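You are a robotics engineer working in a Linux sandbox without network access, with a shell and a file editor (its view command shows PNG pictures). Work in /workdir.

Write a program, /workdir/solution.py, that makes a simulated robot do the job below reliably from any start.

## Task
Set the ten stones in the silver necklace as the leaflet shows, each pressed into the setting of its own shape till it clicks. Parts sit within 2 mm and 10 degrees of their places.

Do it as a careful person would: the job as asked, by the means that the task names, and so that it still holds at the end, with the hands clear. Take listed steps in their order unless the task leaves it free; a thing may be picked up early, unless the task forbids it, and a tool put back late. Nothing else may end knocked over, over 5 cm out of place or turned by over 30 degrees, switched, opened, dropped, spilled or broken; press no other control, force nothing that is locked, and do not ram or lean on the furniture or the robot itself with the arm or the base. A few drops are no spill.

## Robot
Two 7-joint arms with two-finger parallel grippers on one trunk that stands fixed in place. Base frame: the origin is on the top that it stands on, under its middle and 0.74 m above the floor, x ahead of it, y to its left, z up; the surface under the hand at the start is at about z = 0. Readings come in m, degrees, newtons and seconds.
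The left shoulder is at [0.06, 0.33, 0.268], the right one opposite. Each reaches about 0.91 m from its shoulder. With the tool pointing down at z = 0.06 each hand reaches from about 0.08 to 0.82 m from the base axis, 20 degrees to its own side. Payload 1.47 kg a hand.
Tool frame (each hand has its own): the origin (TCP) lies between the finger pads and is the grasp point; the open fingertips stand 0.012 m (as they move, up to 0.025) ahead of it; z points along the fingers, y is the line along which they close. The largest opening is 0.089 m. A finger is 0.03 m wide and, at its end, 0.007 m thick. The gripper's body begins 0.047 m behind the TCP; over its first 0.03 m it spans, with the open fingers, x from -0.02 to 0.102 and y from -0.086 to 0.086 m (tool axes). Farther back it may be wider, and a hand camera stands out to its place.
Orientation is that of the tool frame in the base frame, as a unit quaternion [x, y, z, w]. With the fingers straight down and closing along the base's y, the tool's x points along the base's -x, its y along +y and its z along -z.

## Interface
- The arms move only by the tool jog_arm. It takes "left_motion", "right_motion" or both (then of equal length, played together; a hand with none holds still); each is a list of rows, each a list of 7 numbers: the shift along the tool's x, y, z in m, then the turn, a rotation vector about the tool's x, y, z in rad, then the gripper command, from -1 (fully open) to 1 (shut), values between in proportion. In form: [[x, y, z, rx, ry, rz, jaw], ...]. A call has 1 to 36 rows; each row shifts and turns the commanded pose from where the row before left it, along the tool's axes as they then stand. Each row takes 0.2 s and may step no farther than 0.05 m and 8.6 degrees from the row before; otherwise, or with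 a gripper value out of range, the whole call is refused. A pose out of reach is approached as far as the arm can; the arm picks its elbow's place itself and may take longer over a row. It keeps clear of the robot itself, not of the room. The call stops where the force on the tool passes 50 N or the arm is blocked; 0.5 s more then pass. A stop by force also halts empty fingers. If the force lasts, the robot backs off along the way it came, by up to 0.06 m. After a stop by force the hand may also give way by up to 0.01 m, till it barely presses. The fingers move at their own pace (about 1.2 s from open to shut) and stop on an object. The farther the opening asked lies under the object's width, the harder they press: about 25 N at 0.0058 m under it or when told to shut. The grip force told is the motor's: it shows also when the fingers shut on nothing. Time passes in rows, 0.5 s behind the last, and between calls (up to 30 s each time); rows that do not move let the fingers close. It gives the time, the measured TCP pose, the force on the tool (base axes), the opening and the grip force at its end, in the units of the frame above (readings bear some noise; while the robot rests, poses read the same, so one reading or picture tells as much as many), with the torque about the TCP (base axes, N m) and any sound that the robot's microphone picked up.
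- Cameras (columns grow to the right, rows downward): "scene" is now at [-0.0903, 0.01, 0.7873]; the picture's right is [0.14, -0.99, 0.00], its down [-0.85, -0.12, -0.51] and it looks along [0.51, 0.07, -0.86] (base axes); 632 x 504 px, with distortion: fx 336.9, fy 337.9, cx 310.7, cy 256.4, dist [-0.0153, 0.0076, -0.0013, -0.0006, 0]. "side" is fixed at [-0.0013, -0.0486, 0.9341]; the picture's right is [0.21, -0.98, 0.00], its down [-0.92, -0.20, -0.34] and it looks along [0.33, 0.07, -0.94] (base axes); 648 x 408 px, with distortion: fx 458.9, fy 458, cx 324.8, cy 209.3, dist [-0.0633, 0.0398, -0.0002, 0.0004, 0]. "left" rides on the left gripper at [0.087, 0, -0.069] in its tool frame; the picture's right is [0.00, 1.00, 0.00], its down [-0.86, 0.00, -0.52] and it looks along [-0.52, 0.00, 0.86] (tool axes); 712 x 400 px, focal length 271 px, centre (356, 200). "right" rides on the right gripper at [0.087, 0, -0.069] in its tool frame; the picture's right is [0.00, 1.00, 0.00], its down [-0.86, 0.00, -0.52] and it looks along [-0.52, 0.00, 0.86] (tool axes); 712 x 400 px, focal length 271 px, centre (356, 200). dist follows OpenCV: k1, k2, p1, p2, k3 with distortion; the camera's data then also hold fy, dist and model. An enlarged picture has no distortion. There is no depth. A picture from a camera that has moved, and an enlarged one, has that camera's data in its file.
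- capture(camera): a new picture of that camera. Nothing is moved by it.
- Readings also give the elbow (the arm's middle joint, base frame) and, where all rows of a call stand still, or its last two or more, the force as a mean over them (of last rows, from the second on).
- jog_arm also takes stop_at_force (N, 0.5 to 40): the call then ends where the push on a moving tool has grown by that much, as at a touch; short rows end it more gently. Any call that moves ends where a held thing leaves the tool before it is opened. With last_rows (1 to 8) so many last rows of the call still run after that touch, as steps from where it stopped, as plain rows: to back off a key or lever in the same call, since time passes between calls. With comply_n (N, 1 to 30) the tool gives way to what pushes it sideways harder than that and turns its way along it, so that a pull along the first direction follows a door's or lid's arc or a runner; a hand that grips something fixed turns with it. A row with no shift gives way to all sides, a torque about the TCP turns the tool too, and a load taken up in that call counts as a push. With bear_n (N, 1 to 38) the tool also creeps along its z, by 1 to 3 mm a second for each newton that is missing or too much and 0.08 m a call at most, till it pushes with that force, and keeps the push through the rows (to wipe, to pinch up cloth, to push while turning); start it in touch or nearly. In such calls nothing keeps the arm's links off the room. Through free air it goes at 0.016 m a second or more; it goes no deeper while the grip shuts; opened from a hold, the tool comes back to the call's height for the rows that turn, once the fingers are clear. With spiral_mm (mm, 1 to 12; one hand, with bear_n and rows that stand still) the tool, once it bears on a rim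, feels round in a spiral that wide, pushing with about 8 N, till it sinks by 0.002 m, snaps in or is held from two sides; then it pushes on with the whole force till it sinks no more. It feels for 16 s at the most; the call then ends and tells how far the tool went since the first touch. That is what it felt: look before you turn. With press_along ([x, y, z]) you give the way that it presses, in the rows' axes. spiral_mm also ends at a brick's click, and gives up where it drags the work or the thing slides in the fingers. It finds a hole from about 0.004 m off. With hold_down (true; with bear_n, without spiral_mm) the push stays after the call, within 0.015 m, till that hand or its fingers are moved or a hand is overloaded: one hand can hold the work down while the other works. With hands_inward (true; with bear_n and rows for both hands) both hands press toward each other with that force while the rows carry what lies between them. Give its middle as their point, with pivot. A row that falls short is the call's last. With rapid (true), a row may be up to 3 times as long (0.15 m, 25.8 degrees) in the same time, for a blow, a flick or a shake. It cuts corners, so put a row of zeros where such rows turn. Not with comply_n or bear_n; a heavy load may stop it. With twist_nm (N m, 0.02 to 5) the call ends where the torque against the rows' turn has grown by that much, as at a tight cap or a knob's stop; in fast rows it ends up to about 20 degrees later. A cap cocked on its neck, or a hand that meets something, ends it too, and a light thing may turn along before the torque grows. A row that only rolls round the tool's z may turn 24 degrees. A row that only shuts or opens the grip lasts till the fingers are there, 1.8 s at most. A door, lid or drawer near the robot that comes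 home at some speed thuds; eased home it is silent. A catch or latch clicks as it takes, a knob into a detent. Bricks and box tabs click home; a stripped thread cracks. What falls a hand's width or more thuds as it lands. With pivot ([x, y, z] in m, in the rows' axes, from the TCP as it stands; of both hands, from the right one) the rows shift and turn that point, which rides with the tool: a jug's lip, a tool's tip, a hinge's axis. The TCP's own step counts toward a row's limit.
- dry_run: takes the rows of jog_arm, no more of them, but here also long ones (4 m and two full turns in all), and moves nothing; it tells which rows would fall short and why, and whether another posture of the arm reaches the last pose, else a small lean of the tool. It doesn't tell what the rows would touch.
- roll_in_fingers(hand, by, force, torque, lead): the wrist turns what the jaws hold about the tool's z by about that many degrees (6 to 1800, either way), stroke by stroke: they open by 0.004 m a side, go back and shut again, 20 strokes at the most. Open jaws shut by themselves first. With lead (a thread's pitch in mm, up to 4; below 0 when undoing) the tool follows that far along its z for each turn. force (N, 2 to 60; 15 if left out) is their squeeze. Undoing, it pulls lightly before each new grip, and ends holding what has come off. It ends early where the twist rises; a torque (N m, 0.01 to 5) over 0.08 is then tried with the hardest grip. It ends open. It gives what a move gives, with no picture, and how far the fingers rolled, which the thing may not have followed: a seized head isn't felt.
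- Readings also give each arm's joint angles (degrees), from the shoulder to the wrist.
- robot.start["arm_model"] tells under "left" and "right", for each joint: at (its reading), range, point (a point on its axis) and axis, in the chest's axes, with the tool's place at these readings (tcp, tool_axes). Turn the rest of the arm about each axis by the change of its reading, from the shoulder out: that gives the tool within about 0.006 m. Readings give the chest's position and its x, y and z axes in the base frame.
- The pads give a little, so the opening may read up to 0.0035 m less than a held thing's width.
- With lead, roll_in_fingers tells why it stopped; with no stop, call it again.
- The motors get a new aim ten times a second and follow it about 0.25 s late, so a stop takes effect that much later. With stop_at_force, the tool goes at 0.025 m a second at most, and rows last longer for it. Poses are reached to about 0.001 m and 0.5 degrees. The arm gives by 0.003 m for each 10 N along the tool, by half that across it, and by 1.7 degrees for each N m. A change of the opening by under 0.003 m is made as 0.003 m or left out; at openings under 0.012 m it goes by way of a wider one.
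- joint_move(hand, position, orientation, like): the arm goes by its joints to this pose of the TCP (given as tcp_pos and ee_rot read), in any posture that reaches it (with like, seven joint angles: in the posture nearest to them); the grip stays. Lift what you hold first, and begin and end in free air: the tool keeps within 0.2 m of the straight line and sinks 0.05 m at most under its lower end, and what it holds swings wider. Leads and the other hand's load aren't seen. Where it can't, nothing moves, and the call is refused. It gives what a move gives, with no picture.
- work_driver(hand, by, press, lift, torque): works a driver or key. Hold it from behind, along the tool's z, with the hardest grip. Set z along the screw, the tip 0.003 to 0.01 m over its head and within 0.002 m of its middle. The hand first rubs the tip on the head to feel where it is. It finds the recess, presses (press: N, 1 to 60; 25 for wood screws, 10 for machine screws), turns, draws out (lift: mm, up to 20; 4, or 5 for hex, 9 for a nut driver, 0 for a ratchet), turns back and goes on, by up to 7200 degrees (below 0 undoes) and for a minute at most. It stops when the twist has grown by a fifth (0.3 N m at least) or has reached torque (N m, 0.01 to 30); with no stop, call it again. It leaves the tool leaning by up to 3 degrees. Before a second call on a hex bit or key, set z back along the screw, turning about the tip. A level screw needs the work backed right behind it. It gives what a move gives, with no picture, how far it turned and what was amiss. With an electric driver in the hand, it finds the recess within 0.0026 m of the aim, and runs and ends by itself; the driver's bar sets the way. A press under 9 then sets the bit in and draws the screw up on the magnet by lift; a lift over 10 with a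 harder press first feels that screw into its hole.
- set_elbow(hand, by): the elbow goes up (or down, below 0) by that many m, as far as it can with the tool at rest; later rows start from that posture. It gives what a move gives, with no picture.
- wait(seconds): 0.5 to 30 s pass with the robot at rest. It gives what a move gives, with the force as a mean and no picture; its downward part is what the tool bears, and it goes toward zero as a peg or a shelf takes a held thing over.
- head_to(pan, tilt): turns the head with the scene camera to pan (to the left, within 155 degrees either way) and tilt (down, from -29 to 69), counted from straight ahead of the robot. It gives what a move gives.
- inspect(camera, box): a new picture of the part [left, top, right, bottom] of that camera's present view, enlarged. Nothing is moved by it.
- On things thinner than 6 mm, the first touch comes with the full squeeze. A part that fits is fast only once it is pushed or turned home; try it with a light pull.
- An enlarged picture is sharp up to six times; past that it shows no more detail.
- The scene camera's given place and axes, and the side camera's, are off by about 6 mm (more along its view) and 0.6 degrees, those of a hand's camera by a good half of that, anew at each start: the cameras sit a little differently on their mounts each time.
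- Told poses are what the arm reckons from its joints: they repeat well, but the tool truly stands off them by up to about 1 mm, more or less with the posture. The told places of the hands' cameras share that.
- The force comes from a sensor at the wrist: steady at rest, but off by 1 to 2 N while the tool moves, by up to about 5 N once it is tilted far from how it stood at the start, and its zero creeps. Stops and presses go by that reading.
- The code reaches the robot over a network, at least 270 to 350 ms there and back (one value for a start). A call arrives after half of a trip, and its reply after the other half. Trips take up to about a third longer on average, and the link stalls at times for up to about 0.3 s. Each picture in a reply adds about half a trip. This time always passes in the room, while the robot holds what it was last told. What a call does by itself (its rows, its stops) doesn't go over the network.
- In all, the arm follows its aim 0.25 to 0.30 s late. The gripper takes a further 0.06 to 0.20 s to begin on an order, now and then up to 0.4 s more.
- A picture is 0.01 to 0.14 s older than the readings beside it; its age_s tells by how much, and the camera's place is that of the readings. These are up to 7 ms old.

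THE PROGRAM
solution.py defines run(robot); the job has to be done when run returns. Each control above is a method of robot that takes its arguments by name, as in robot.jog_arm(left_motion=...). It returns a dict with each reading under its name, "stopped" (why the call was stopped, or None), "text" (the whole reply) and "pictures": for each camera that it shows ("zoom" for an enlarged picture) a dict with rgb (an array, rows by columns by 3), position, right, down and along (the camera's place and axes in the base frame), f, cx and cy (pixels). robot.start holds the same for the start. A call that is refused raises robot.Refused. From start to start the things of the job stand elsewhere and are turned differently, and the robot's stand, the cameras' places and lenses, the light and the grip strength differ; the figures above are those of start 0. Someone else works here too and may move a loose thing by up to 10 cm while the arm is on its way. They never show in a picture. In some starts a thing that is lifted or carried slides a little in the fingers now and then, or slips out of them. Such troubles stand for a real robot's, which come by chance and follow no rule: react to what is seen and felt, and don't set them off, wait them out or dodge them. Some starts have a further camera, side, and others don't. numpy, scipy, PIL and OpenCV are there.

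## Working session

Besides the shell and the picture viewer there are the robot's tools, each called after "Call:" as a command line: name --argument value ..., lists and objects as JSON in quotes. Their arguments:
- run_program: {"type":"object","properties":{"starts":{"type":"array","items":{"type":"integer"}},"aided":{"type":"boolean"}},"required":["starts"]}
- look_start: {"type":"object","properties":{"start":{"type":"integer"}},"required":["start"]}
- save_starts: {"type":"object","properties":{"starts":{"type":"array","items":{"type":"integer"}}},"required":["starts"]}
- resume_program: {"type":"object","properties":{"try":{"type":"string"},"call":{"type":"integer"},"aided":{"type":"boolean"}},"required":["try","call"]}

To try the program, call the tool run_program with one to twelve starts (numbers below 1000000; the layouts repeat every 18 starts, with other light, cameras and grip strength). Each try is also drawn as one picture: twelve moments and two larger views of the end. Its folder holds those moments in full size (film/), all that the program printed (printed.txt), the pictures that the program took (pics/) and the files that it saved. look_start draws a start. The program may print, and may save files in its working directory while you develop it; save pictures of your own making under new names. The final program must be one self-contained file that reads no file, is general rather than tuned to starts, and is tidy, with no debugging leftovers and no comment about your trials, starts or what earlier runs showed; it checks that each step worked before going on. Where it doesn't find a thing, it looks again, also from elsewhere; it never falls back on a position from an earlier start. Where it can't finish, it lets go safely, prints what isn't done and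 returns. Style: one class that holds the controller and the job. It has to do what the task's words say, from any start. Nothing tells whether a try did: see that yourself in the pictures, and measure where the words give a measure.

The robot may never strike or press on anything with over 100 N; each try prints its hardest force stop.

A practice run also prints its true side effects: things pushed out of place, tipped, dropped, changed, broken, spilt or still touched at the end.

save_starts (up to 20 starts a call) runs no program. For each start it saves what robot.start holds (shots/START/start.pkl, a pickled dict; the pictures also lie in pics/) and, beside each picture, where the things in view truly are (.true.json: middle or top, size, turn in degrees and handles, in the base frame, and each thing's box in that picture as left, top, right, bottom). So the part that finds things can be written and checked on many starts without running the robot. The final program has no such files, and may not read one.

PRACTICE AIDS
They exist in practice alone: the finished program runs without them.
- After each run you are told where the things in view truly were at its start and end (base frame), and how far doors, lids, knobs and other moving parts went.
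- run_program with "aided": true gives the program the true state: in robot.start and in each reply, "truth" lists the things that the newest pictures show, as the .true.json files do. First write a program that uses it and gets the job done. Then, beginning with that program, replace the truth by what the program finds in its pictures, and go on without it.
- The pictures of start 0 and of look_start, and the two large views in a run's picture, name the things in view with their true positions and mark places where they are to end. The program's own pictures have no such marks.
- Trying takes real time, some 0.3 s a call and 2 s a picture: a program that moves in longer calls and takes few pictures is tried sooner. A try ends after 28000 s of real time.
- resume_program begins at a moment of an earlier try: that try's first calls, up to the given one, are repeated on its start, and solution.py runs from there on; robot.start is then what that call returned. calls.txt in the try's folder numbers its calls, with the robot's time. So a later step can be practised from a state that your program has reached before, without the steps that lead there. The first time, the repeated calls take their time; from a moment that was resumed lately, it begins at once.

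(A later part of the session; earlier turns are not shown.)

```bash
cd /workdir && python3 -c "
import json,pickle,glob
for s in range(18):
    d=pickle.load(open(f'shots/{s}/start.pkl','rb'))
    print('---',s,list(d['pictures']), d['left_tcp_pos'],d['right_tcp_pos'],d['head pan, tilt'],d['chest position'],d['chest axes'][0], d['pictures']['scene']['position'], d['pictures']['scene']['f'], d['pictures']['left']['f'],d['pictures']['right']['f'],d['pictures']['left']['rgb'].shape)
    seen=set()
    for f in glob.glob(f'shots/{s}/pics/*.true.json'):
        for t in json.load(open(f))['things']:
            k=(t['name'],tuple(t['centre']))
            if k in seen: continue
            seen.add(k)
            print('   ',t['name'],t['centre'],t['size'],t['yaw'],t['tilt'],t['foot_top_z'], {a:b for a,b in t.items() if a not in ('name','centre','size','yaw','tilt','foot_top_z','box')} or '')
"
```

```text
--- 0 ['scene', 'right', 'left', 'side'] [0.3872, 0.2537, 0.3329] [0.4413, -0.1425, 0.2881] [8.2, 59.3] [0.0, -0.0, 0.268] [1.0, 0.0004, 0.0] [-0.0903  0.01    0.7873] 336.9 270.9 270.9 (400, 712, 3)
    large oval turquoise [0.246, 0.187, 0.015] [0.023, 0.031, 0.014] -120.0 0 [0.008, 0.022] 
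    amber drop [0.381, -0.13, 0.006] [0.018, 0.027, 0.013] 93.0 0 [0.0, 0.013] 
    oval amethyst [0.341, -0.226, 0.014] [0.016, 0.022, 0.012] -103.0 0 [0.008, 0.02] 
    oval amethyst [0.233, 0.319, 0.006] [0.016, 0.022, 0.012] 96.0 0 [0.0, 0.012] 
    square jade [0.321, 0.169, 0.006] [0.016, 0.016, 0.011] -42.0 0 [0.0, 0.011] 
    square jade [0.386, -0.235, 0.014] [0.016, 0.016, 0.011] -90.0 0 [0.008, 0.019] 
    six-sided lapis [0.301, -0.235, 0.014] [0.018, 0.016, 0.012] 82.0 0 [0.008, 0.02] 
    six-sided lapis [0.323, 0.304, 0.014] [0.018, 0.016, 0.012] 78.0 0 [0.008, 0.02] 
    round carnelian [0.428, 0.266, 0.006] [0.014, 0.014, 0.012] -73.0 0 [0.0, 0.012] 
    round carnelian [0.431, -0.164, 0.007] [0.014, 0.014, 0.012] -79.0 90 [-0.002, 0.016] 
    necklace leaflet [0.619, -0.001, 0.133] [0.42, 0.193, 0.265] -91.0 0 [0.0, 0.265] 
    grey stone pad [0.33, -0.205, 0.004] [0.125, 0.175, 0.008] -90.0 0 [0.0, 0.008] 
    silver necklace [0.36, 0.02, 0.013] [0.25, 0.245, 0.025] -90.0 0 [0.0, 0.025] 
    cream stone pad [0.33, 0.245, 0.004] [0.125, 0.175, 0.008] -90.0 0 [0.0, 0.008] 
--- 1 ['scene', 'right', 'left', 'side'] [0.3724, 0.1227, 0.3069] [0.438, -0.1504, 0.2777] [-0.4, 63.6] [0.0001, 0.0, 0.268] [1.0, 0.0004, 0.0] [-9.500e-02 -5.000e-04  7.822e-01] 308.7 270.9 270.9 (400, 712, 3)
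    large oval turquoise [0.293, 0.268, 0.007] [0.023, 0.031, 0.014] -102.0 0 [0.0, 0.014] 
    amber drop [0.303, -0.243, 0.014] [0.018, 0.027, 0.013] -16.0 0 [0.008, 0.021] 
    oval amethyst [0.263, -0.31, 0.014] [0.016, 0.022, 0.012] -95.0 0 [0.008, 0.02] 
    oval amethyst [0.237, 0.249, 0.014] [0.016, 0.022, 0.012] 89.0 0 [0.008, 0.02] 
    square jade [0.306, 0.124, 0.01] [0.016, 0.016, 0.011] 43.0 38 [-0.001, 0.022] 
    square jade [0.336, -0.285, 0.014] [0.016, 0.016, 0.011] -90.0 0 [0.008, 0.019] 
    six-sided lapis [0.281, -0.18, 0.006] [0.018, 0.016, 0.012] -147.0 0 [0.0, 0.012] 
    six-sided lapis [0.197, 0.15, 0.014] [0.018, 0.016, 0.012] 43.0 0 [0.008, 0.02] 
    round carnelian [0.357, 0.104, 0.006] [0.014, 0.014, 0.012] -61.0 142 [-0.004, 0.016] 
    round carnelian [0.336, -0.225, 0.014] [0.014, 0.014, 0.012] -80.0 0 [0.008, 0.02] 
    necklace leaflet [0.569, -0.027, 0.133] [0.42, 0.193, 0.265] -88.0 0 [0.0, 0.265] 
    silver necklace [0.31, -0.03, 0.013] [0.25, 0.245, 0.025] -90.0 0 [0.0, 0.025] 
    cream stone pad [0.273, 0.192, 0.004] [0.125, 0.175, 0.008] -88.0 0 [0.0, 0.008] 
    grey stone pad [0.28, -0.255, 0.004] [0.125, 0.175, 0.008] -90.0 0 [0.0, 0.008] 
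--- 2 ['scene', 'right', 'left', 'side'] [0.3927, 0.2448, 0.2781] [0.3777, -0.1038, 0.3334] [0.8, 61.9] [-0.0, -0.0001, 0.2681] [1.0, 0.0, 0.0] [-0.0928  0.001   0.7842] 286.6 270.9 270.9 (400, 712, 3)
    large oval turquoise [0.427, 0.178, 0.007] [0.023, 0.031, 0.014] 117.0 0 [0.0, 0.014] 
    amber drop [0.344, -0.188, 0.014] [0.018, 0.027, 0.013] -75.0 0 [0.008, 0.021] 
    oval amethyst [0.27, -0.118, 0.006] [0.016, 0.022, 0.012] -85.0 180 [0.0, 0.012] 
    oval amethyst [0.404, 0.315, 0.014] [0.016, 0.022, 0.012] -123.0 0 [0.008, 0.02] 
    square jade [0.273, 0.253, 0.014] [0.016, 0.016, 0.011] -77.0 0 [0.008, 0.019] 
    square jade [0.386, -0.235, 0.014] [0.016, 0.016, 0.011] -90.0 0 [0.008, 0.019] 
    six-sided lapis [0.338, -0.233, 0.014] [0.018, 0.016, 0.012] -16.0 0 [0.008, 0.02] 
    six-sided lapis [0.216, 0.309, 0.006] [0.018, 0.016, 0.012] 88.0 180 [0.0, 0.012] 
    round carnelian [0.248, 0.217, 0.014] [0.014, 0.014, 0.012] 14.0 0 [0.008, 0.02] 
    round carnelian [0.423, -0.277, 0.006] [0.014, 0.014, 0.012] -169.0 0 [0.0, 0.012] 
    cream stone pad [0.325, 0.266, 0.004] [0.125, 0.175, 0.008] -93.0 0 [0.0, 0.008] 
    necklace leaflet [0.608, -0.054, 0.133] [0.42, 0.193, 0.265] -92.0 0 [0.0, 0.265] 
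    silver necklace [0.36, 0.02, 0.013] [0.25, 0.245, 0.025] -90.0 0 [0.0, 0.025] 
    grey stone pad [0.33, -0.205, 0.004] [0.125, 0.175, 0.008] -90.0 0 [0.0, 0.008] 
--- 3 ['scene', 'right', 'left', 'side'] [0.4708, 0.2505, 0.2871] [0.3785, -0.1017, 0.3104] [-2.0, 62.2] [0.0002, -0.0001, 0.268] [1.0, 0.0, 0.0] [-0.0932 -0.0024  0.7839] 329.0 270.9 270.9 (400, 712, 3)
    large oval turquoise [0.411, 0.176, 0.012] [0.023, 0.031, 0.014] 82.0 36 [-0.001, 0.025] 
    amber drop [0.368, -0.188, 0.014] [0.018, 0.027, 0.013] 157.0 0 [0.008, 0.021] 
    oval amethyst [0.35, -0.257, 0.014] [0.016, 0.022, 0.012] 158.0 0 [0.008, 0.02] 
    oval amethyst [0.356, 0.322, 0.006] [0.016, 0.022, 0.012] 27.0 0 [0.0, 0.012] 
    square jade [0.354, 0.194, 0.014] [0.016, 0.016, 0.011] -145.0 0 [0.008, 0.019] 
    square jade [0.404, -0.246, 0.014] [0.016, 0.016, 0.011] -65.0 0 [0.008, 0.019] 
    six-sided lapis [0.339, -0.132, 0.006] [0.018, 0.016, 0.012] 40.0 0 [0.0, 0.012] 
    six-sided lapis [0.413, 0.319, 0.006] [0.018, 0.016, 0.012] 93.0 0 [0.0, 0.012] 
    round carnelian [0.228, 0.278, 0.006] [0.014, 0.014, 0.012] -44.0 0 [0.0, 0.012] 
    round carnelian [0.263, -0.172, 0.006] [0.014, 0.014, 0.012] 133.0 0 [0.0, 0.012] 
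    cream stone pad [0.33, 0.245, 0.004] [0.125, 0.175, 0.008] -90.0 0 [0.0, 0.008] 
    necklace leaflet [0.605, -0.068, 0.133] [0.42, 0.193, 0.265] -87.0 0 [0.0, 0.265] 
    silver necklace [0.36, 0.02, 0.013] [0.25, 0.245, 0.025] -90.0 0 [0.0, 0.025] 
    grey stone pad [0.34, -0.243, 0.004] [0.125, 0.175, 0.008] -65.0 0 [0.0, 0.008] 
--- 4 ['scene', 'right', 'left', 'side'] [0.3684, 0.1313, 0.3467] [0.4129, -0.21, 0.3023] [-8.6, 66.9] [-0.0001, 0.0001, 0.2678] [1.0, 0.0004, 0.0] [-0.1    -0.0091  0.7787] 337.4 270.9 270.9 (400, 712, 3)
    large oval turquoise [0.337, 0.134, 0.015] [0.023, 0.031, 0.014] -58.0 0 [0.008, 0.022] 
    amber drop [0.272, -0.256, 0.014] [0.018, 0.027, 0.013] 40.0 0 [0.008, 0.021] 
    oval amethyst [0.284, -0.301, 0.014] [0.016, 0.022, 0.012] -2.0 0 [0.008, 0.02] 
    oval amethyst [0.373, 0.188, 0.011] [0.016, 0.022, 0.012] -77.0 48 [-0.003, 0.026] 
    square jade [0.275, 0.153, 0.014] [0.016, 0.016, 0.011] -105.0 0 [0.008, 0.019] 
    square jade [0.336, -0.285, 0.014] [0.016, 0.016, 0.011] -90.0 0 [0.008, 0.019] 
    six-sided lapis [0.237, -0.197, 0.014] [0.018, 0.016, 0.012] -10.0 0 [0.008, 0.02] 
    six-sided lapis [0.292, 0.271, 0.006] [0.018, 0.016, 0.012] -132.0 0 [0.0, 0.012] 
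    round carnelian [0.193, 0.269, 0.006] [0.014, 0.014, 0.012] -39.0 0 [0.0, 0.012] 
    round carnelian [0.38, -0.197, 0.006] [0.014, 0.014, 0.012] -88.0 0 [0.0, 0.012] 
    grey stone pad [0.28, -0.255, 0.004] [0.125, 0.175, 0.008] -90.0 0 [0.0, 0.008] 
    necklace leaflet [0.576, -0.017, 0.133] [0.42, 0.193, 0.265] -88.0 0 [0.0, 0.265] 
    silver necklace [0.31, -0.03, 0.013] [0.25, 0.245, 0.025] -90.0 0 [0.0, 0.025] 
    cream stone pad [0.28, 0.195, 0.004] [0.125, 0.175, 0.008] -90.0 0 [0.0, 0.008] 
--- 5 ['scene', 'right', 'left', 'side'] [0.3917, 0.2455, 0.3145] [0.3763, -0.1077, 0.3478] [-4.7, 67.6] [-0.0002, 0.0001, 0.268] [1.0, 0.0, 0.0] [-0.1006 -0.0048  0.7778] 298.8 270.9 270.9 (400, 712, 3)
    large oval turquoise [0.286, 0.215, 0.015] [0.023, 0.031, 0.014] -90.0 0 [0.008, 0.022] 
    amber drop [0.24, -0.239, 0.014] [0.018, 0.027, 0.013] -119.0 0 [0.008, 0.021] 
    oval amethyst [0.204, -0.141, 0.014] [0.016, 0.022, 0.012] 67.0 0 [0.008, 0.02] 
    oval amethyst [0.131, 0.171, 0.006] [0.016, 0.022, 0.012] -178.0 0 [0.0, 0.012] 
    square jade [0.232, 0.22, 0.014] [0.016, 0.016, 0.011] 162.0 0 [0.008, 0.019] 
    square jade [0.291, -0.243, 0.014] [0.016, 0.016, 0.011] -97.0 0 [0.008, 0.019] 
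    six-sided lapis [0.206, -0.186, 0.014] [0.018, 0.016, 0.012] 114.0 0 [0.008, 0.02] 
    six-sided lapis [0.177, 0.283, 0.014] [0.018, 0.016, 0.012] 119.0 0 [0.008, 0.02] 
    round carnelian [0.33, 0.207, 0.006] [0.014, 0.014, 0.012] 41.0 0 [0.0, 0.012] 
    round carnelian [0.178, -0.276, 0.007] [0.014, 0.014, 0.012] -9.0 90 [-0.002, 0.016] 
    necklace leaflet [0.533, 0.039, 0.133] [0.42, 0.193, 0.265] -90.0 0 [0.0, 0.265] 
    cream stone pad [0.23, 0.245, 0.004] [0.125, 0.175, 0.008] -90.0 0 [0.0, 0.008] 
    silver necklace [0.26, 0.02, 0.013] [0.25, 0.245, 0.025] -90.0 0 [0.0, 0.025] 
    grey stone pad [0.239, -0.206, 0.004] [0.125, 0.175, 0.008] -97.0 0 [0.0, 0.008] 
--- 6 ['scene', 'right', 'left', 'side'] [0.4076, 0.2187, 0.293] [0.3694, -0.1303, 0.3129] [3.5, 58.9] [0.0002, 0.0001, 0.268] [1.0, 0.0004, 0.0] [-0.0891  0.0042  0.7879] 290.0 270.9 270.9 (400, 712, 3)
    large oval turquoise [0.381, 0.147, 0.012] [0.023, 0.031, 0.014] 76.0 24 [-0.002, 0.026] 
    amber drop [0.246, -0.252, 0.014] [0.018, 0.027, 0.013] 100.0 0 [0.008, 0.021] 
    oval amethyst [0.233, -0.302, 0.014] [0.016, 0.022, 0.012] -109.0 0 [0.008, 0.02] 
    oval amethyst [0.184, 0.16, 0.006] [0.016, 0.022, 0.012] -162.0 0 [0.0, 0.012] 
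    square jade [0.307, 0.178, 0.014] [0.016, 0.016, 0.011] 137.0 0 [0.008, 0.019] 
    square jade [0.345, -0.291, 0.014] [0.016, 0.016, 0.011] -84.0 0 [0.008, 0.019] 
    six-sided lapis [0.287, -0.195, 0.009] [0.018, 0.016, 0.012] 22.0 47 [0.0, 0.019] 
    six-sided lapis [0.238, 0.271, 0.006] [0.018, 0.016, 0.012] 52.0 0 [0.0, 0.012] 
    round carnelian [0.185, 0.26, 0.006] [0.014, 0.014, 0.012] 179.0 0 [0.0, 0.012] 
    round carnelian [0.208, -0.182, 0.006] [0.014, 0.014, 0.012] -161.0 0 [0.0, 0.012] 
    cream stone pad [0.283, 0.19, 0.004] [0.125, 0.175, 0.008] -86.0 0 [0.0, 0.008] 
    necklace leaflet [0.563, 0.031, 0.133] [0.42, 0.193, 0.265] -90.0 0 [0.0, 0.265] 
    silver necklace [0.31, -0.03, 0.013] [0.25, 0.245, 0.025] -90.0 0 [0.0, 0.025] 
    grey stone pad [0.286, -0.266, 0.004] [0.125, 0.175, 0.008] -84.0 0 [0.0, 0.008] 
--- 7 ['scene', 'right', 'left', 'side'] [0.4571, 0.2464, 0.2737] [0.4406, -0.1418, 0.2817] [-3.7, 60.2] [0.0, -0.0002, 0.268] [1.0, 0.0004, 0.0] [-0.0909 -0.0045  0.7862] 295.6 270.9 270.9 (400, 712, 3)
    large oval turquoise [0.343, 0.258, 0.015] [0.023, 0.031, 0.014] 154.0 0 [0.008, 0.022] 
    amber drop [0.22, -0.251, 0.014] [0.018, 0.027, 0.013] -48.0 0 [0.008, 0.021] 
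    oval amethyst [0.272, -0.302, 0.014] [0.016, 0.022, 0.012] 10.0 0 [0.008, 0.02] 
    oval amethyst [0.379, 0.263, 0.014] [0.016, 0.022, 0.012] -105.0 0 [0.008, 0.02] 
    square jade [0.3, 0.119, 0.006] [0.016, 0.016, 0.011] -135.0 0 [0.0, 0.011] 
    square jade [0.336, -0.277, 0.014] [0.016, 0.016, 0.011] -88.0 0 [0.008, 0.019] 
    six-sided lapis [0.298, -0.255, 0.014] [0.018, 0.016, 0.012] 49.0 0 [0.008, 0.02] 
    six-sided lapis [0.181, 0.183, 0.006] [0.018, 0.016, 0.012] 102.0 0 [0.0, 0.012] 
    round carnelian [0.184, 0.26, 0.006] [0.014, 0.014, 0.012] 113.0 0 [0.0, 0.012] 
    round carnelian [0.208, -0.206, 0.014] [0.014, 0.014, 0.012] 142.0 0 [0.008, 0.02] 
    necklace leaflet [0.558, -0.036, 0.133] [0.42, 0.193, 0.265] -93.0 0 [0.0, 0.265] 
    cream stone pad [0.297, 0.204, 0.004] [0.125, 0.175, 0.008] -88.0 0 [0.0, 0.008] 
    silver necklace [0.31, -0.03, 0.013] [0.25, 0.245, 0.025] -90.0 0 [0.0, 0.025] 
    grey stone pad [0.279, -0.249, 0.004] [0.125, 0.175, 0.008] -88.0 0 [0.0, 0.008] 
--- 8 ['scene', 'right', 'left', 'side'] [0.4227, 0.1881, 0.2701] [0.3604, -0.1541, 0.3247] [-3.2, 67.0] [0.0002, -0.0001, 0.2681] [1.0, 0.0004, 0.0] [-0.0997 -0.0034  0.7785] 324.0 270.9 270.9 (400, 712, 3)
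    large oval turquoise [0.201, 0.183, 0.015] [0.023, 0.031, 0.014] -63.0 0 [0.008, 0.022] 
    amber drop [0.213, -0.253, 0.014] [0.018, 0.027, 0.013] -47.0 0 [0.008, 0.021] 
    oval amethyst [0.175, -0.278, 0.014] [0.016, 0.022, 0.012] -35.0 0 [0.008, 0.02] 
    oval amethyst [0.132, 0.135, 0.01] [0.016, 0.022, 0.012] -71.0 33 [-0.002, 0.023] 
    square jade [0.226, 0.135, 0.014] [0.016, 0.016, 0.011] -36.0 0 [0.008, 0.019] 
    square jade [0.296, -0.329, 0.014] [0.016, 0.016, 0.011] -79.0 0 [0.008, 0.019] 
    six-sided lapis [0.269, -0.216, 0.006] [0.018, 0.016, 0.012] 67.0 180 [0.0, 0.012] 
    six-sided lapis [0.308, 0.217, 0.006] [0.018, 0.016, 0.012] -98.0 0 [0.0, 0.012] 
    round carnelian [0.262, 0.211, 0.007] [0.014, 0.014, 0.012] -179.0 90 [-0.003, 0.017] 
    round carnelian [0.325, -0.316, 0.014] [0.014, 0.014, 0.012] -162.0 0 [0.008, 0.02] 
    necklace leaflet [0.51, -0.111, 0.133] [0.42, 0.193, 0.265] -91.0 0 [0.0, 0.265] 
    cream stone pad [0.227, 0.136, 0.004] [0.125, 0.175, 0.008] -88.0 0 [0.0, 0.008] 
    silver necklace [0.26, -0.08, 0.013] [0.25, 0.245, 0.025] -90.0 0 [0.0, 0.025] 
    grey stone pad [0.235, -0.31, 0.004] [0.125, 0.175, 0.008] -79.0 0 [0.0, 0.008] 
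--- 9 ['scene', 'right', 'left', 'side'] [0.3623, 0.1477, 0.3206] [0.3625, -0.1485, 0.3352] [-3.1, 58.7] [-0.0, -0.0, 0.268] [1.0, 0.0004, 0.0] [-0.089  -0.0039  0.7881] 315.0 270.9 270.9 (400, 712, 3)
    large oval turquoise [0.376, 0.179, 0.012] [0.023, 0.031, 0.014] -95.0 23 [-0.001, 0.025] 
    amber drop [0.268, -0.259, 0.014] [0.018, 0.027, 0.013] -85.0 0 [0.008, 0.021] 
    oval amethyst [0.224, -0.285, 0.014] [0.016, 0.022, 0.012] -115.0 0 [0.008, 0.02] 
    oval amethyst [0.349, 0.279, 0.006] [0.016, 0.022, 0.012] 113.0 180 [0.0, 0.012] 
    square jade [0.266, 0.135, 0.014] [0.016, 0.016, 0.011] -170.0 0 [0.008, 0.019] 
    square jade [0.336, -0.285, 0.014] [0.016, 0.016, 0.011] -90.0 0 [0.008, 0.019] 
    six-sided lapis [0.276, -0.2, 0.014] [0.018, 0.016, 0.012] -153.0 0 [0.008, 0.02] 
    six-sided lapis [0.232, 0.272, 0.006] [0.018, 0.016, 0.012] -84.0 0 [0.0, 0.012] 
    round carnelian [0.315, 0.236, 0.014] [0.014, 0.014, 0.012] -82.0 0 [0.008, 0.02] 
    round carnelian [0.379, -0.288, 0.006] [0.014, 0.014, 0.012] -65.0 0 [0.0, 0.012] 
    necklace leaflet [0.57, 0.058, 0.133] [0.42, 0.193, 0.265] -87.0 0 [0.0, 0.265] 
    cream stone pad [0.28, 0.195, 0.004] [0.125, 0.175, 0.008] -90.0 0 [0.0, 0.008] 
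    silver necklace [0.31, -0.03, 0.013] [0.25, 0.245, 0.025] -90.0 0 [0.0, 0.025] 
    grey stone pad [0.28, -0.255, 0.004] [0.125, 0.175, 0.008] -90.0 0 [0.0, 0.008] 
--- 10 ['scene', 'right', 'left', 'side'] [0.3481, 0.1791, 0.3434] [0.3606, -0.153, 0.3353] [-4.7, 62.1] [-0.0001, -0.0001, 0.268] [1.0, 0.0004, 0.0] [-0.0933 -0.0056  0.784 ] 327.2 270.9 270.9 (400, 712, 3)
    large oval turquoise [0.396, 0.137, 0.015] [0.023, 0.031, 0.014] 172.0 0 [0.008, 0.022] 
    amber drop [0.324, -0.192, 0.014] [0.018, 0.027, 0.013] 33.0 0 [0.008, 0.021] 
    oval amethyst [0.274, -0.279, 0.014] [0.016, 0.022, 0.012] -116.0 0 [0.008, 0.02] 
    oval amethyst [0.247, 0.238, 0.014] [0.016, 0.022, 0.012] 18.0 0 [0.008, 0.02] 
    square jade [0.333, 0.14, 0.014] [0.016, 0.016, 0.011] -83.0 0 [0.008, 0.019] 
    square jade [0.386, -0.28, 0.014] [0.016, 0.016, 0.011] -91.0 0 [0.008, 0.019] 
    six-sided lapis [0.335, -0.234, 0.014] [0.018, 0.016, 0.012] -9.0 0 [0.008, 0.02] 
    six-sided lapis [0.292, 0.271, 0.006] [0.018, 0.016, 0.012] -5.0 0 [0.0, 0.012] 
    round carnelian [0.399, 0.255, 0.014] [0.014, 0.014, 0.012] 27.0 0 [0.008, 0.02] 
    round carnelian [0.333, -0.338, 0.006] [0.014, 0.014, 0.012] -33.0 142 [-0.004, 0.016] 
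    cream stone pad [0.334, 0.194, 0.004] [0.125, 0.175, 0.008] -89.0 0 [0.0, 0.008] 
    grey stone pad [0.331, -0.25, 0.004] [0.125, 0.175, 0.008] -91.0 0 [0.0, 0.008] 
    silver necklace [0.36, -0.03, 0.013] [0.25, 0.245, 0.025] -90.0 0 [0.0, 0.025] 
    necklace leaflet [0.633, 0.011, 0.133] [0.42, 0.193, 0.265] -90.0 0 [0.0, 0.265] 
--- 11 ['scene', 'right', 'left', 'side'] [0.3382, 0.1971, 0.3403] [0.4607, -0.0443, 0.2566] [9.4, 62.2] [-0.0, -0.0002, 0.268] [1.0, 0.0004, 0.0] [-0.094   0.0109  0.7839] 339.2 270.9 270.9 (400, 712, 3)
    large oval turquoise [0.347, 0.219, 0.015] [0.023, 0.031, 0.014] -90.0 0 [0.008, 0.022] 
    amber drop [0.297, -0.246, 0.014] [0.018, 0.027, 0.013] -179.0 0 [0.008, 0.021] 
    oval amethyst [0.269, -0.136, 0.011] [0.016, 0.022, 0.012] -159.0 37 [-0.002, 0.024] 
    oval amethyst [0.208, 0.236, 0.014] [0.016, 0.022, 0.012] -93.0 0 [0.008, 0.02] 
    square jade [0.298, 0.195, 0.014] [0.016, 0.016, 0.011] 155.0 0 [0.008, 0.019] 
    square jade [0.336, -0.235, 0.014] [0.016, 0.016, 0.011] -90.0 0 [0.008, 0.019] 
    six-sided lapis [0.248, -0.192, 0.014] [0.018, 0.016, 0.012] -53.0 0 [0.008, 0.02] 
    six-sided lapis [0.278, 0.321, 0.006] [0.018, 0.016, 0.012] 107.0 0 [0.0, 0.012] 
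    round carnelian [0.375, 0.3, 0.014] [0.014, 0.014, 0.012] -143.0 0 [0.008, 0.02] 
    round carnelian [0.381, -0.215, 0.006] [0.014, 0.014, 0.012] -162.0 0 [0.0, 0.012] 
    necklace leaflet [0.558, 0.01, 0.133] [0.42, 0.193, 0.265] -91.0 0 [0.0, 0.265] 
    silver necklace [0.31, 0.02, 0.013] [0.25, 0.245, 0.025] -90.0 0 [0.0, 0.025] 
    cream stone pad [0.291, 0.249, 0.004] [0.125, 0.175, 0.008] -90.0 0 [0.0, 0.008] 
    grey stone pad [0.28, -0.205, 0.004] [0.125, 0.175, 0.008] -90.0 0 [0.0, 0.008] 
--- 12 ['scene', 'right', 'left', 'side'] [0.367, 0.1367, 0.3111] [0.4175, -0.2006, 0.3058] [-9.7, 63.9] [0.0002, 0.0002, 0.2681] [1.0, 0.0004, 0.0] [-0.0963 -0.0109  0.782 ] 319.0 270.9 270.9 (400, 712, 3)
    large oval turquoise [0.317, 0.154, 0.015] [0.023, 0.031, 0.014] 21.0 0 [0.008, 0.022] 
    amber drop [0.281, -0.181, 0.01] [0.018, 0.027, 0.013] 6.0 20 [0.0, 0.021] 
    oval amethyst [0.227, -0.264, 0.014] [0.016, 0.022, 0.012] -141.0 0 [0.008, 0.02] 
    oval amethyst [0.221, 0.27, 0.006] [0.016, 0.022, 0.012] 126.0 0 [0.0, 0.012] 
    square jade [0.224, 0.166, 0.014] [0.016, 0.016, 0.011] 38.0 0 [0.008, 0.019] 
    square jade [0.286, -0.285, 0.014] [0.016, 0.016, 0.011] -90.0 0 [0.008, 0.019] 
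    six-sided lapis [0.179, -0.276, 0.014] [0.018, 0.016, 0.012] 7.0 0 [0.008, 0.02] 
    six-sided lapis [0.322, 0.267, 0.006] [0.018, 0.016, 0.012] 166.0 0 [0.0, 0.012] 
    round carnelian [0.13, 0.133, 0.006] [0.014, 0.014, 0.012] -147.0 0 [0.0, 0.012] 
    round carnelian [0.216, -0.33, 0.006] [0.014, 0.014, 0.012] 11.0 0 [0.0, 0.012] 
    necklace leaflet [0.514, 0.038, 0.133] [0.42, 0.193, 0.265] -88.0 0 [0.0, 0.265] 
    cream stone pad [0.23, 0.195, 0.004] [0.125, 0.175, 0.008] -90.0 0 [0.0, 0.008] 
    grey stone pad [0.23, -0.255, 0.004] [0.125, 0.175, 0.008] -90.0 0 [0.0, 0.008] 
    silver necklace [0.26, -0.03, 0.013] [0.25, 0.245, 0.025] -90.0 0 [0.0, 0.025] 
--- 13 ['scene', 'right', 'left', 'side'] [0.3911, 0.2469, 0.3331] [0.3862, -0.0641, 0.2925] [8.8, 60.1] [0.0001, 0.0, 0.268] [1.0, 0.0, 0.0] [-0.0915  0.0105  0.7863] 272.6 270.9 270.9 (400, 712, 3)
    large oval turquoise [0.394, 0.224, 0.015] [0.023, 0.031, 0.014] -99.0 0 [0.008, 0.022] 
    amber drop [0.356, -0.186, 0.014] [0.018, 0.027, 0.013] -54.0 0 [0.008, 0.021] 
    oval amethyst [0.36, -0.139, 0.01] [0.016, 0.022, 0.012] -41.0 36 [-0.003, 0.023] 
    oval amethyst [0.298, 0.305, 0.014] [0.016, 0.022, 0.012] 136.0 0 [0.008, 0.02] 
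    square jade [0.267, 0.23, 0.014] [0.016, 0.016, 0.011] -90.0 0 [0.008, 0.019] 
    square jade [0.391, -0.242, 0.014] [0.016, 0.016, 0.011] -95.0 0 [0.008, 0.019] 
    six-sided lapis [0.299, -0.24, 0.014] [0.018, 0.016, 0.012] 104.0 0 [0.008, 0.02] 
    six-sided lapis [0.365, 0.316, 0.009] [0.018, 0.016, 0.012] -149.0 43 [-0.003, 0.022] 
    round carnelian [0.228, 0.222, 0.006] [0.014, 0.014, 0.012] 151.0 0 [0.0, 0.012] 
    round carnelian [0.461, -0.196, 0.007] [0.014, 0.014, 0.012] 85.0 90 [-0.002, 0.016] 
    silver necklace [0.36, 0.02, 0.013] [0.25, 0.245, 0.025] -90.0 0 [0.0, 0.025] 
    necklace leaflet [0.631, 0.007, 0.133] [0.42, 0.193, 0.265] -90.0 0 [0.0, 0.265] 
    grey stone pad [0.337, -0.208, 0.004] [0.125, 0.175, 0.008] -95.0 0 [0.0, 0.008] 
    cream stone pad [0.33, 0.245, 0.004] [0.125, 0.175, 0.008] -90.0 0 [0.0, 0.008] 
--- 14 ['scene', 'right', 'left', 'side'] [0.4383, 0.2388, 0.2794] [0.375, -0.111, 0.3093] [-1.6, 61.7] [0.0002, 0.0, 0.2681] [1.0, 0.0004, 0.0] [-0.0925 -0.002   0.7845] 295.8 270.9 270.9 (400, 712, 3)
    large oval turquoise [0.195, 0.165, 0.015] [0.023, 0.031, 0.014] -90.0 0 [0.008, 0.022] 
    amber drop [0.25, -0.28, 0.014] [0.018, 0.027, 0.013] -42.0 0 [0.008, 0.021] 
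    oval amethyst [0.294, -0.263, 0.014] [0.016, 0.022, 0.012] 108.0 0 [0.008, 0.02] 
    oval amethyst [0.382, 0.264, 0.01] [0.016, 0.022, 0.012] 175.0 45 [-0.002, 0.021] 
    square jade [0.251, 0.189, 0.014] [0.016, 0.016, 0.011] 33.0 0 [0.008, 0.019] 
    square jade [0.336, -0.285, 0.014] [0.016, 0.016, 0.011] -90.0 0 [0.008, 0.019] 
    six-sided lapis [0.224, -0.225, 0.014] [0.018, 0.016, 0.012] -70.0 0 [0.008, 0.02] 
    six-sided lapis [0.371, 0.221, 0.014] [0.018, 0.016, 0.012] -94.0 0 [0.008, 0.02] 
    round carnelian [0.334, 0.272, 0.006] [0.014, 0.014, 0.012] 93.0 0 [0.0, 0.012] 
    round carnelian [0.234, -0.331, 0.007] [0.014, 0.014, 0.012] -3.0 90 [-0.001, 0.015] 
    necklace leaflet [0.563, -0.062, 0.133] [0.42, 0.193, 0.265] -87.0 0 [0.0, 0.265] 
    silver necklace [0.31, -0.03, 0.013] [0.25, 0.245, 0.025] -90.0 0 [0.0, 0.025] 
    cream stone pad [0.282, 0.207, 0.004] [0.125, 0.175, 0.008] -96.0 0 [0.0, 0.008] 
    grey stone pad [0.28, -0.255, 0.004] [0.125, 0.175, 0.008] -90.0 0 [0.0, 0.008] 
--- 15 ['scene', 'right', 'left', 'side'] [0.4609, 0.2338, 0.321] [0.4254, -0.1813, 0.3032] [-0.9, 63.6] [0.0001, -0.0001, 0.2681] [1.0, 0.0004, 0.0] [-0.0951 -0.0011  0.7823] 254.4 270.9 270.9 (400, 712, 3)
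    large oval turquoise [0.354, 0.16, 0.015] [0.023, 0.031, 0.014] 17.0 0 [0.008, 0.022] 
    amber drop [0.278, -0.25, 0.014] [0.018, 0.027, 0.013] 143.0 0 [0.008, 0.021] 
    oval amethyst [0.325, -0.211, 0.014] [0.016, 0.022, 0.012] -137.0 0 [0.008, 0.02] 
    oval amethyst [0.206, 0.214, 0.014] [0.016, 0.022, 0.012] -21.0 0 [0.008, 0.02] 
    square jade [0.305, 0.165, 0.014] [0.016, 0.016, 0.011] -17.0 0 [0.008, 0.019] 
    square jade [0.335, -0.267, 0.014] [0.016, 0.016, 0.011] -86.0 0 [0.008, 0.019] 
    six-sided lapis [0.229, -0.233, 0.014] [0.018, 0.016, 0.012] -102.0 0 [0.008, 0.02] 
    six-sided lapis [0.243, 0.268, 0.006] [0.018, 0.016, 0.012] -5.0 0 [0.0, 0.012] 
    round carnelian [0.394, 0.23, 0.006] [0.014, 0.014, 0.012] 12.0 180 [0.0, 0.012] 
    round carnelian [0.373, -0.189, 0.006] [0.014, 0.014, 0.012] -118.0 0 [0.0, 0.012] 
    necklace leaflet [0.554, 0.101, 0.133] [0.42, 0.193, 0.265] -88.0 0 [0.0, 0.265] 
    grey stone pad [0.277, -0.242, 0.004] [0.125, 0.175, 0.008] -86.0 0 [0.0, 0.008] 
    silver necklace [0.31, -0.03, 0.013] [0.25, 0.245, 0.025] -90.0 0 [0.0, 0.025] 
    cream stone pad [0.287, 0.197, 0.004] [0.125, 0.175, 0.008] -89.0 0 [0.0, 0.008] 
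--- 16 ['scene', 'right', 'left', 'side'] [0.3838, 0.2592, 0.3305] [0.4535, -0.0908, 0.245] [5.0, 62.6] [0.0001, 0.0001, 0.2679] [1.0, 0.0004, 0.0] [-0.094   0.0057  0.7834] 255.7 270.9 270.9 (400, 712, 3)
    large oval turquoise [0.223, 0.285, 0.015] [0.023, 0.031, 0.014] 163.0 0 [0.008, 0.022] 
    amber drop [0.253, -0.131, 0.009] [0.018, 0.027, 0.013] 50.0 36 [-0.004, 0.022] 
    oval amethyst [0.231, -0.253, 0.014] [0.016, 0.022, 0.012] -83.0 0 [0.008, 0.02] 
    oval amethyst [0.13, 0.178, 0.01] [0.016, 0.022, 0.012] 136.0 42 [-0.003, 0.023] 
    square jade [0.272, 0.246, 0.014] [0.016, 0.016, 0.011] -141.0 0 [0.008, 0.019] 
    square jade [0.286, -0.235, 0.014] [0.016, 0.016, 0.011] -90.0 0 [0.008, 0.019] 
    six-sided lapis [0.204, -0.162, 0.014] [0.018, 0.016, 0.012] 174.0 0 [0.008, 0.02] 
    six-sided lapis [0.124, 0.223, 0.008] [0.018, 0.016, 0.012] 80.0 90 [0.0, 0.016] 
    round carnelian [0.332, 0.238, 0.006] [0.014, 0.014, 0.012] 67.0 0 [0.0, 0.012] 
    round carnelian [0.285, -0.197, 0.014] [0.014, 0.014, 0.012] -129.0 0 [0.008, 0.02] 
    necklace leaflet [0.51, -0.04, 0.133] [0.42, 0.193, 0.265] -87.0 0 [0.0, 0.265] 
    silver necklace [0.26, 0.02, 0.013] [0.25, 0.245, 0.025] -90.0 0 [0.0, 0.025] 
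    grey stone pad [0.23, -0.205, 0.004] [0.125, 0.175, 0.008] -90.0 0 [0.0, 0.008] 
    cream stone pad [0.223, 0.238, 0.004] [0.125, 0.175, 0.008] -88.0 0 [0.0, 0.008] 
--- 17 ['scene', 'right', 'left', 'side'] [0.3435, 0.4978, 0.3444] [0.4619, 0.0271, 0.2794] [15.4, 60.4] [-0.0, 0.0, 0.268] [1.0, 0.0, 0.0] [-0.0934  0.0183  0.786 ] 282.0 270.9 270.9 (400, 712, 3)
    large oval turquoise [0.365, 0.338, 0.015] [0.023, 0.031, 0.014] 125.0 0 [0.008, 0.022] 
    amber drop [0.329, -0.075, 0.014] [0.018, 0.027, 0.013] -104.0 0 [0.008, 0.021] 
    oval amethyst [0.23, -0.079, 0.014] [0.016, 0.022, 0.012] 146.0 0 [0.008, 0.02] 
    oval amethyst [0.247, 0.407, 0.014] [0.016, 0.022, 0.012] 141.0 0 [0.008, 0.02] 
    square jade [0.302, 0.319, 0.014] [0.016, 0.016, 0.011] 128.0 0 [0.008, 0.019] 
    square jade [0.341, -0.133, 0.014] [0.016, 0.016, 0.011] -88.0 0 [0.008, 0.019] 
    six-sided lapis [0.215, -0.032, 0.008] [0.018, 0.016, 0.012] -178.0 90 [-0.004, 0.02] 
    six-sided lapis [0.382, 0.27, 0.006] [0.018, 0.016, 0.012] 166.0 0 [0.0, 0.012] 
    round carnelian [0.382, 0.419, 0.006] [0.014, 0.014, 0.012] -172.0 0 [0.0, 0.012] 
    round carnelian [0.267, -0.162, 0.014] [0.014, 0.014, 0.012] 115.0 0 [0.008, 0.02] 
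    necklace leaflet [0.567, 0.176, 0.133] [0.42, 0.193, 0.265] -88.0 0 [0.0, 0.265] 
    silver necklace [0.31, 0.12, 0.013] [0.25, 0.245, 0.025] -90.0 0 [0.0, 0.025] 
    grey stone pad [0.284, -0.105, 0.004] [0.125, 0.175, 0.008] -88.0 0 [0.0, 0.008] 
    cream stone pad [0.28, 0.345, 0.004] [0.125, 0.175, 0.008] -90.0 0 [0.0, 0.008] 
```

```bash
cd /workdir && mkdir -p v && python3 -c "
import cv2,numpy as np
for g in range(3):
    ims=[cv2.resize(cv2.imread(f'shots/{s}/pics/000_scene.png'),(632,504)) for s in range(g*6,g*6+6)]
    cv2.imwrite(f'v/m{g}.png',np.vstack([np.hstack(ims[:3]),np.hstack(ims[3:])]))
"
```

```text
(no output)
```

View /workdir/v/m0.png

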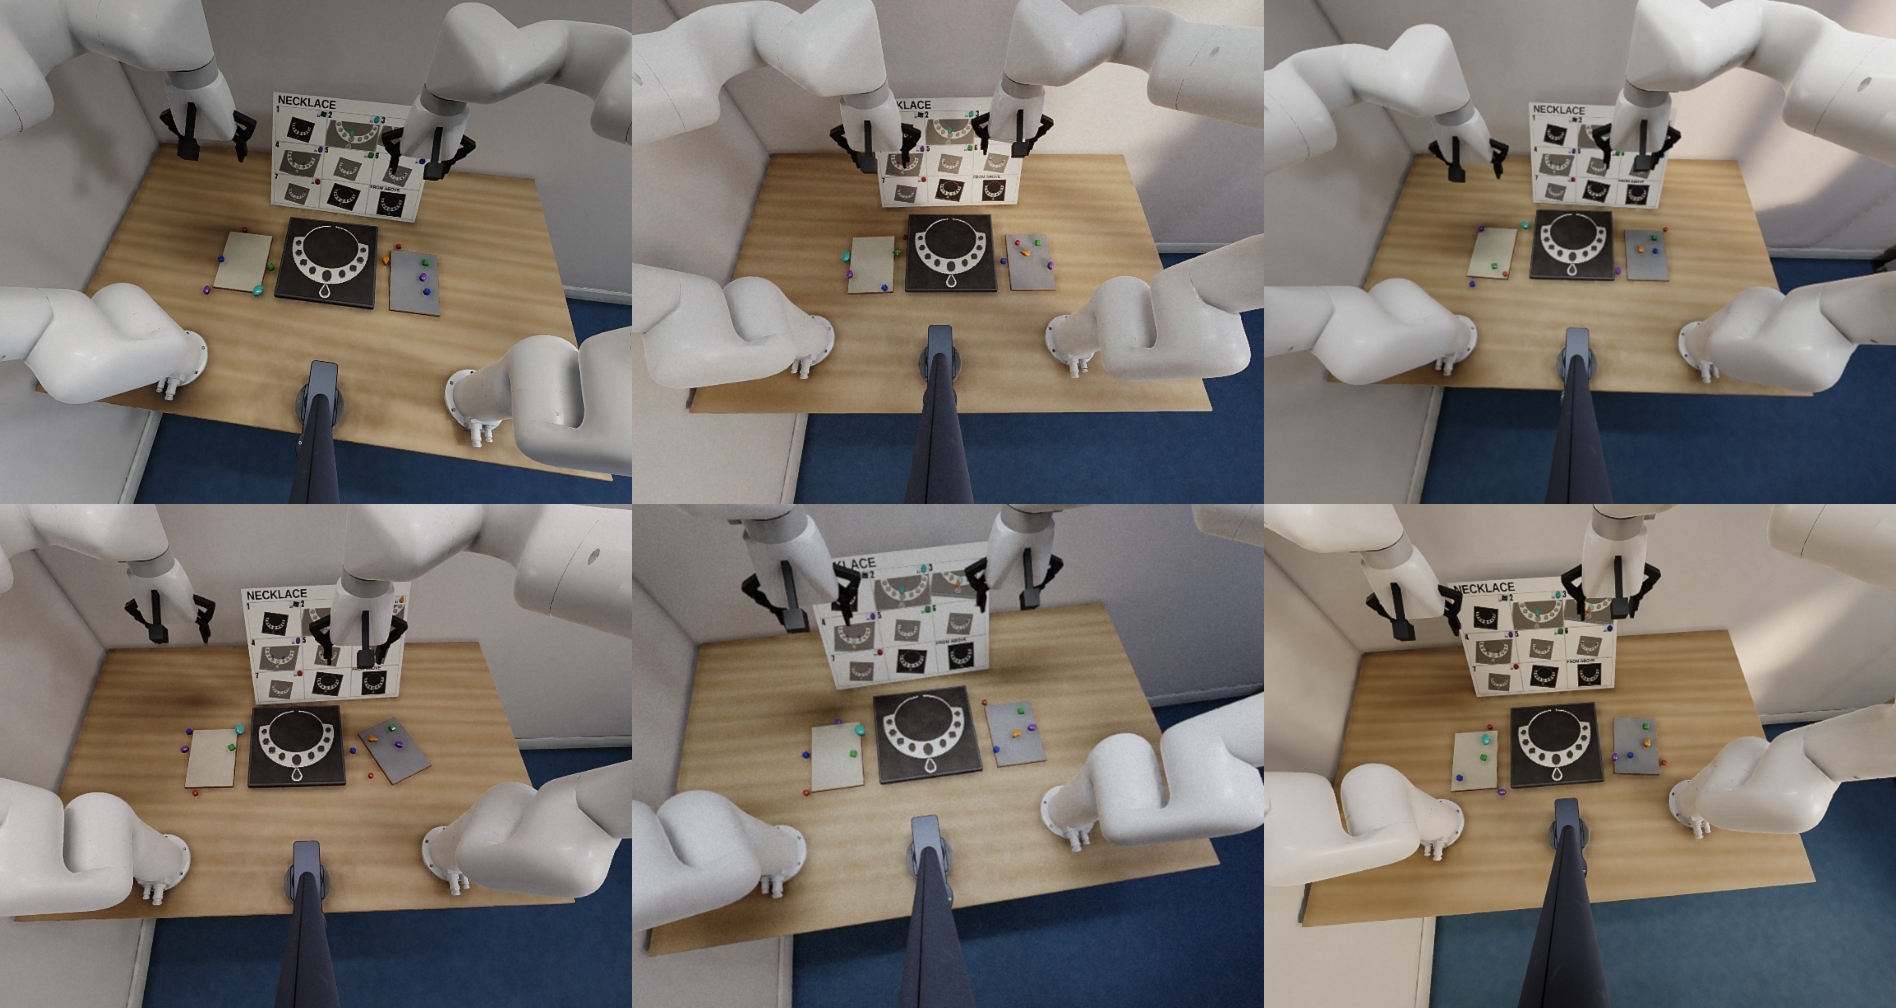

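Call:
look_start --start 2

```text
time: 0.0
left_tcp_pos: [0.3927, 0.2448, 0.2781]
left_ee_rot: [-0.001, 1.0, 0.0, -0.002]
left_contact_force: [0.0, 0.0, 0.0]
left_wrist_torque: [0.0, 0.0, 0.0]
left_width: 0.0888
left_finger_force: 0.1
left_joint angles: [35.9, -27.7, -17.9, 133.5, -8.5, 73.4, -157.5]
left_elbow: [-0.005, 0.3969, 0.5511]
right_tcp_pos: [0.3777, -0.1038, 0.3334]
right_ee_rot: [0.001, 1.0, 0.001, 0.0]
right_contact_force: [0.0, 0.0, 0.0]
right_wrist_torque: [0.0, 0.0, 0.0]
right_width: 0.0888
right_finger_force: 0.1
right_joint angles: [48.7, -17.6, -11.2, 117.2, -3.4, 80.1, -141.3]
right_elbow: [0.0409, -0.3668, 0.563]
chest position: [-0.0, -0.0001, 0.2681]
chest axes: [[1.0, 0.0, 0.0], [0.0, 1.0, 0.0], [0.0, 0.0, 1.0]]
head pan, tilt: [0.8, 61.9]
pictures: runs/002_start2/pics/000_scene.png, runs/002_start2/pics/000_right.png, runs/002_start2/pics/000_left.png, runs/002_start2/pics/000_side.png
```

```bash
cd /workdir && cat > solution.py <<'EOF'
import numpy as np, json
from scipy.spatial.transform import Rotation as Rot
def go(robot, st, hand, p, R, jaw=-1):
    p0=np.array(st[hand+'_tcp_pos']); R0=Rot.from_quat(st[hand+'_ee_rot'])
    rv=(R0.inv()*R).as_rotvec()
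    n=int(max(np.ceil(np.linalg.norm(np.array(p)-p0)/0.04),np.ceil(np.degrees(np.linalg.norm(rv))/8),1))
    rows=[];Rc=R0
    for i in range(n):
        d=Rc.inv().apply((np.array(p)-p0)/n)
        rows.append([*d,*(rv/n),jaw]); Rc=Rc*Rot.from_rotvec(rv/n)
    r=robot.jog_arm(**{hand+'_motion':[[float(x) for x in q] for q in rows]})
    print(r['text']); print(list(r), list(r['pictures']))
    return r
def run(robot):
    st=robot.start
    print(st.get('truth'))
    D=Rot.from_quat([0,1,0,0])
    st=go(robot,st,'right',[0.35,-0.35,0.3],D)
    st=go(robot,st,'left',[0.35,0.35,0.3],D)
    r=robot.capture(camera='scene')
    print(r['text'], list(r))
    r=robot.inspect(camera='scene',box=[265,85,435,225])
    print(r['text'], {k:(v if k!='rgb' else v.shape) for k,v in r['pictures']['zoom'].items()})
    r=robot.inspect(camera='scene',box=[270,210,385,315])
    # hand camera straight down over necklace
    T=D*Rot.from_euler('y',31.1,degrees=True)
    print(T.apply([-0.52,0,0.86]))
    st=go(robot,st,'right',[0.31,0.02,0.13],T)
    r=robot.capture(camera='right')
    r=robot.inspect(camera='right',box=[178,100,534,300])
    print(r['text'], {k:(v if k!='rgb' else v.shape) for k,v in r['pictures']['zoom'].items()})
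    st=go(robot,st,'right',[0.42,0.0,0.18],D*Rot.from_euler('y',-20,degrees=True))
    r=robot.capture(camera='right')
    r=robot.inspect(camera='right',box=[178,0,534,200])
EOF
```

```text
(no output)
```

Call:
run_program --starts '[0]' --aided true

```text
start 0: the program ran to its end; ended at 15 s after 11 calls; force stops 0; side effects: none; picture: runs/003_start0/film.png
truly, at the start (base frame, m): large oval turquoise middle [0.246, 0.187, 0.015], turned -120.0 degrees; amber drop middle [0.381, -0.13, 0.006], turned 93.0 degrees; oval amethyst middle [0.341, -0.226, 0.014], turned -103.0 degrees; oval amethyst middle [0.233, 0.319, 0.006], turned 96.0 degrees; square jade middle [0.321, 0.169, 0.006], turned -42.0 degrees; square jade middle [0.386, -0.235, 0.014], turned -90.0 degrees; six-sided lapis middle [0.301, -0.235, 0.014], turned 82.0 degrees; six-sided lapis middle [0.323, 0.304, 0.014], turned 78.0 degrees; round carnelian middle [0.428, 0.266, 0.006], turned -73.0 degrees; round carnelian middle [0.431, -0.164, 0.007], turned -79.0 degrees; necklace leaflet middle [0.619, -0.001, 0.133], turned -91.0 degrees; grey stone pad middle [0.33, -0.205, 0.004], turned -90.0 degrees; silver necklace middle [0.36, 0.02, 0.013], turned -90.0 degrees; cream stone pad middle [0.33, 0.245, 0.004], turned -90.0 degrees
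truly, at the end (base frame, m): large oval turquoise middle [0.246, 0.187, 0.015], turned -120.0 degrees; amber drop middle [0.381, -0.13, 0.006], turned 93.0 degrees; oval amethyst middle [0.341, -0.226, 0.014], turned -103.0 degrees; oval amethyst middle [0.233, 0.319, 0.006], turned 96.0 degrees; square jade middle [0.321, 0.169, 0.006], turned -42.0 degrees; square jade middle [0.386, -0.235, 0.014], turned -90.0 degrees; six-sided lapis middle [0.301, -0.235, 0.014], turned 82.0 degrees; six-sided lapis middle [0.323, 0.304, 0.014], turned 78.0 degrees; round carnelian middle [0.428, 0.266, 0.006], turned -73.0 degrees; round carnelian middle [0.431, -0.164, 0.007], turned -79.0 degrees; silver necklace middle [0.36, 0.02, 0.013], turned -90.0 degrees; necklace leaflet middle [0.619, -0.001, 0.133], turned -91.0 degrees; grey stone pad middle [0.33, -0.205, 0.004], turned -90.0 degrees; cream stone pad middle [0.33, 0.245, 0.004], turned -90.0 degrees
, 0.0193, 0.129]
right_ee_rot: [0.0, 0.963, -0.001, -0.268]
right_contact_force: [-0.1, -0.1, -0.1]
right_wrist_torque: [0.02, -0.01, -0.02]
right_width: 0.0888
right_finger_force: 0.0
right_joint angles: [87.9, 24.3, -49.6, 112.1, 36.3, 82.4, -158.1]
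right_elbow: [0.1048, -0.1801, 0.521]
right joints allow a turn about the tool's z of: [360.0, -20.0]
chest position: [0.0, -0.0, 0.268]
chest axes: [[1.0, 0.0, 0.0], [0.0, 1.0, 0.0], [0.0, 0.0, 1.0]]
head pan, tilt: [8.2, 59.3]
['stopped', 'text', 'time', 'left_tcp_pos', 'left_ee_rot', 'left_contact_force', 'left_wrist_torque', 'left_width', 'left_finger_force', 'left_joint angles', 'left_elbow', 'right_tcp_pos', 'right_ee_rot', 'right_contact_force', 'right_wrist_torque', 'right_width', 'right_finger_force', 'right_joint angles', 'right_elbow', "right joints allow a turn about the tool's z of", 'chest position', 'chest axes', 'head pan, tilt', 'truth', 'pictures'] []
2.00 times; it has an f, cx and cy of its own {'position': array([0.2694, 0.0197, 0.2319]), 'right': array([ 0.0011,  1.    , -0.0039]), 'down': array([ 1.0e+00, -1.1e-03,  4.0e-04]), 'along': array([ 4.0e-04, -3.9e-03, -1.0e+00]), 'f': 541.9, 'cx': 356.0, 'cy': 200.0, 'age_s': 0.046, 'rgb': (400, 712, 3)}
time: 13.4
left_tcp_pos: [0.3495, 0.3496, 0.2996]
left_ee_rot: [-0.001, 1.0, 0.0, 0.0]
left_contact_force: [0.0, -0.4, 0.1]
left_wrist_torque: [0.07, -0.01, 0.0]
left_width: 0.0888
left_finger_force: 0.2
left_joint angles: [28.6, -41.8, -23.3, 137.4, -15.5, 82.2, -167.0]
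left_elbow: [-0.0701, 0.4241, 0.5191]
right_tcp_pos: [0.4198, 0.0002, 0.1805]
right_ee_rot: [0.001, 0.985, 0.002, 0.175]
right_contact_force: [0.1, 0.2, 0.3]
right_wrist_torque: [-0.03, 0.03, -0.01]
right_width: 0.0888
right_finger_force: 0.0
right_joint angles: [110.7, -3.0, -63.3, 131.2, -27.7, 39.3, -112.9]
right_elbow: [0.101, -0.3062, 0.5621]
right joints allow a turn about the tool's z of: [290.0, -80.0]
chest position: [0.0, -0.0, 0.268]
chest axes: [[1.0, 0.0, 0.0], [0.0, 1.0, 0.0], [0.0, 0.0, 1.0]]
head pan, tilt: [8.2, 59.3]
['stopped', 'text', 'time', 'left_tcp_pos', 'left_ee_rot', 'left_contact_force', 'left_wrist_torque', 'left_width', 'left_finger_force', 'left_joint angles', 'left_elbow', 'right_tcp_pos', 'right_ee_rot', 'right_contact_force', 'right_wrist_torque', 'right_width', 'right_finger_force', 'right_joint angles', 'right_elbow', "right joints allow a turn about the tool's z of", 'chest position', 'chest axes', 'head pan, tilt', 'truth', 'pictures'] []
```

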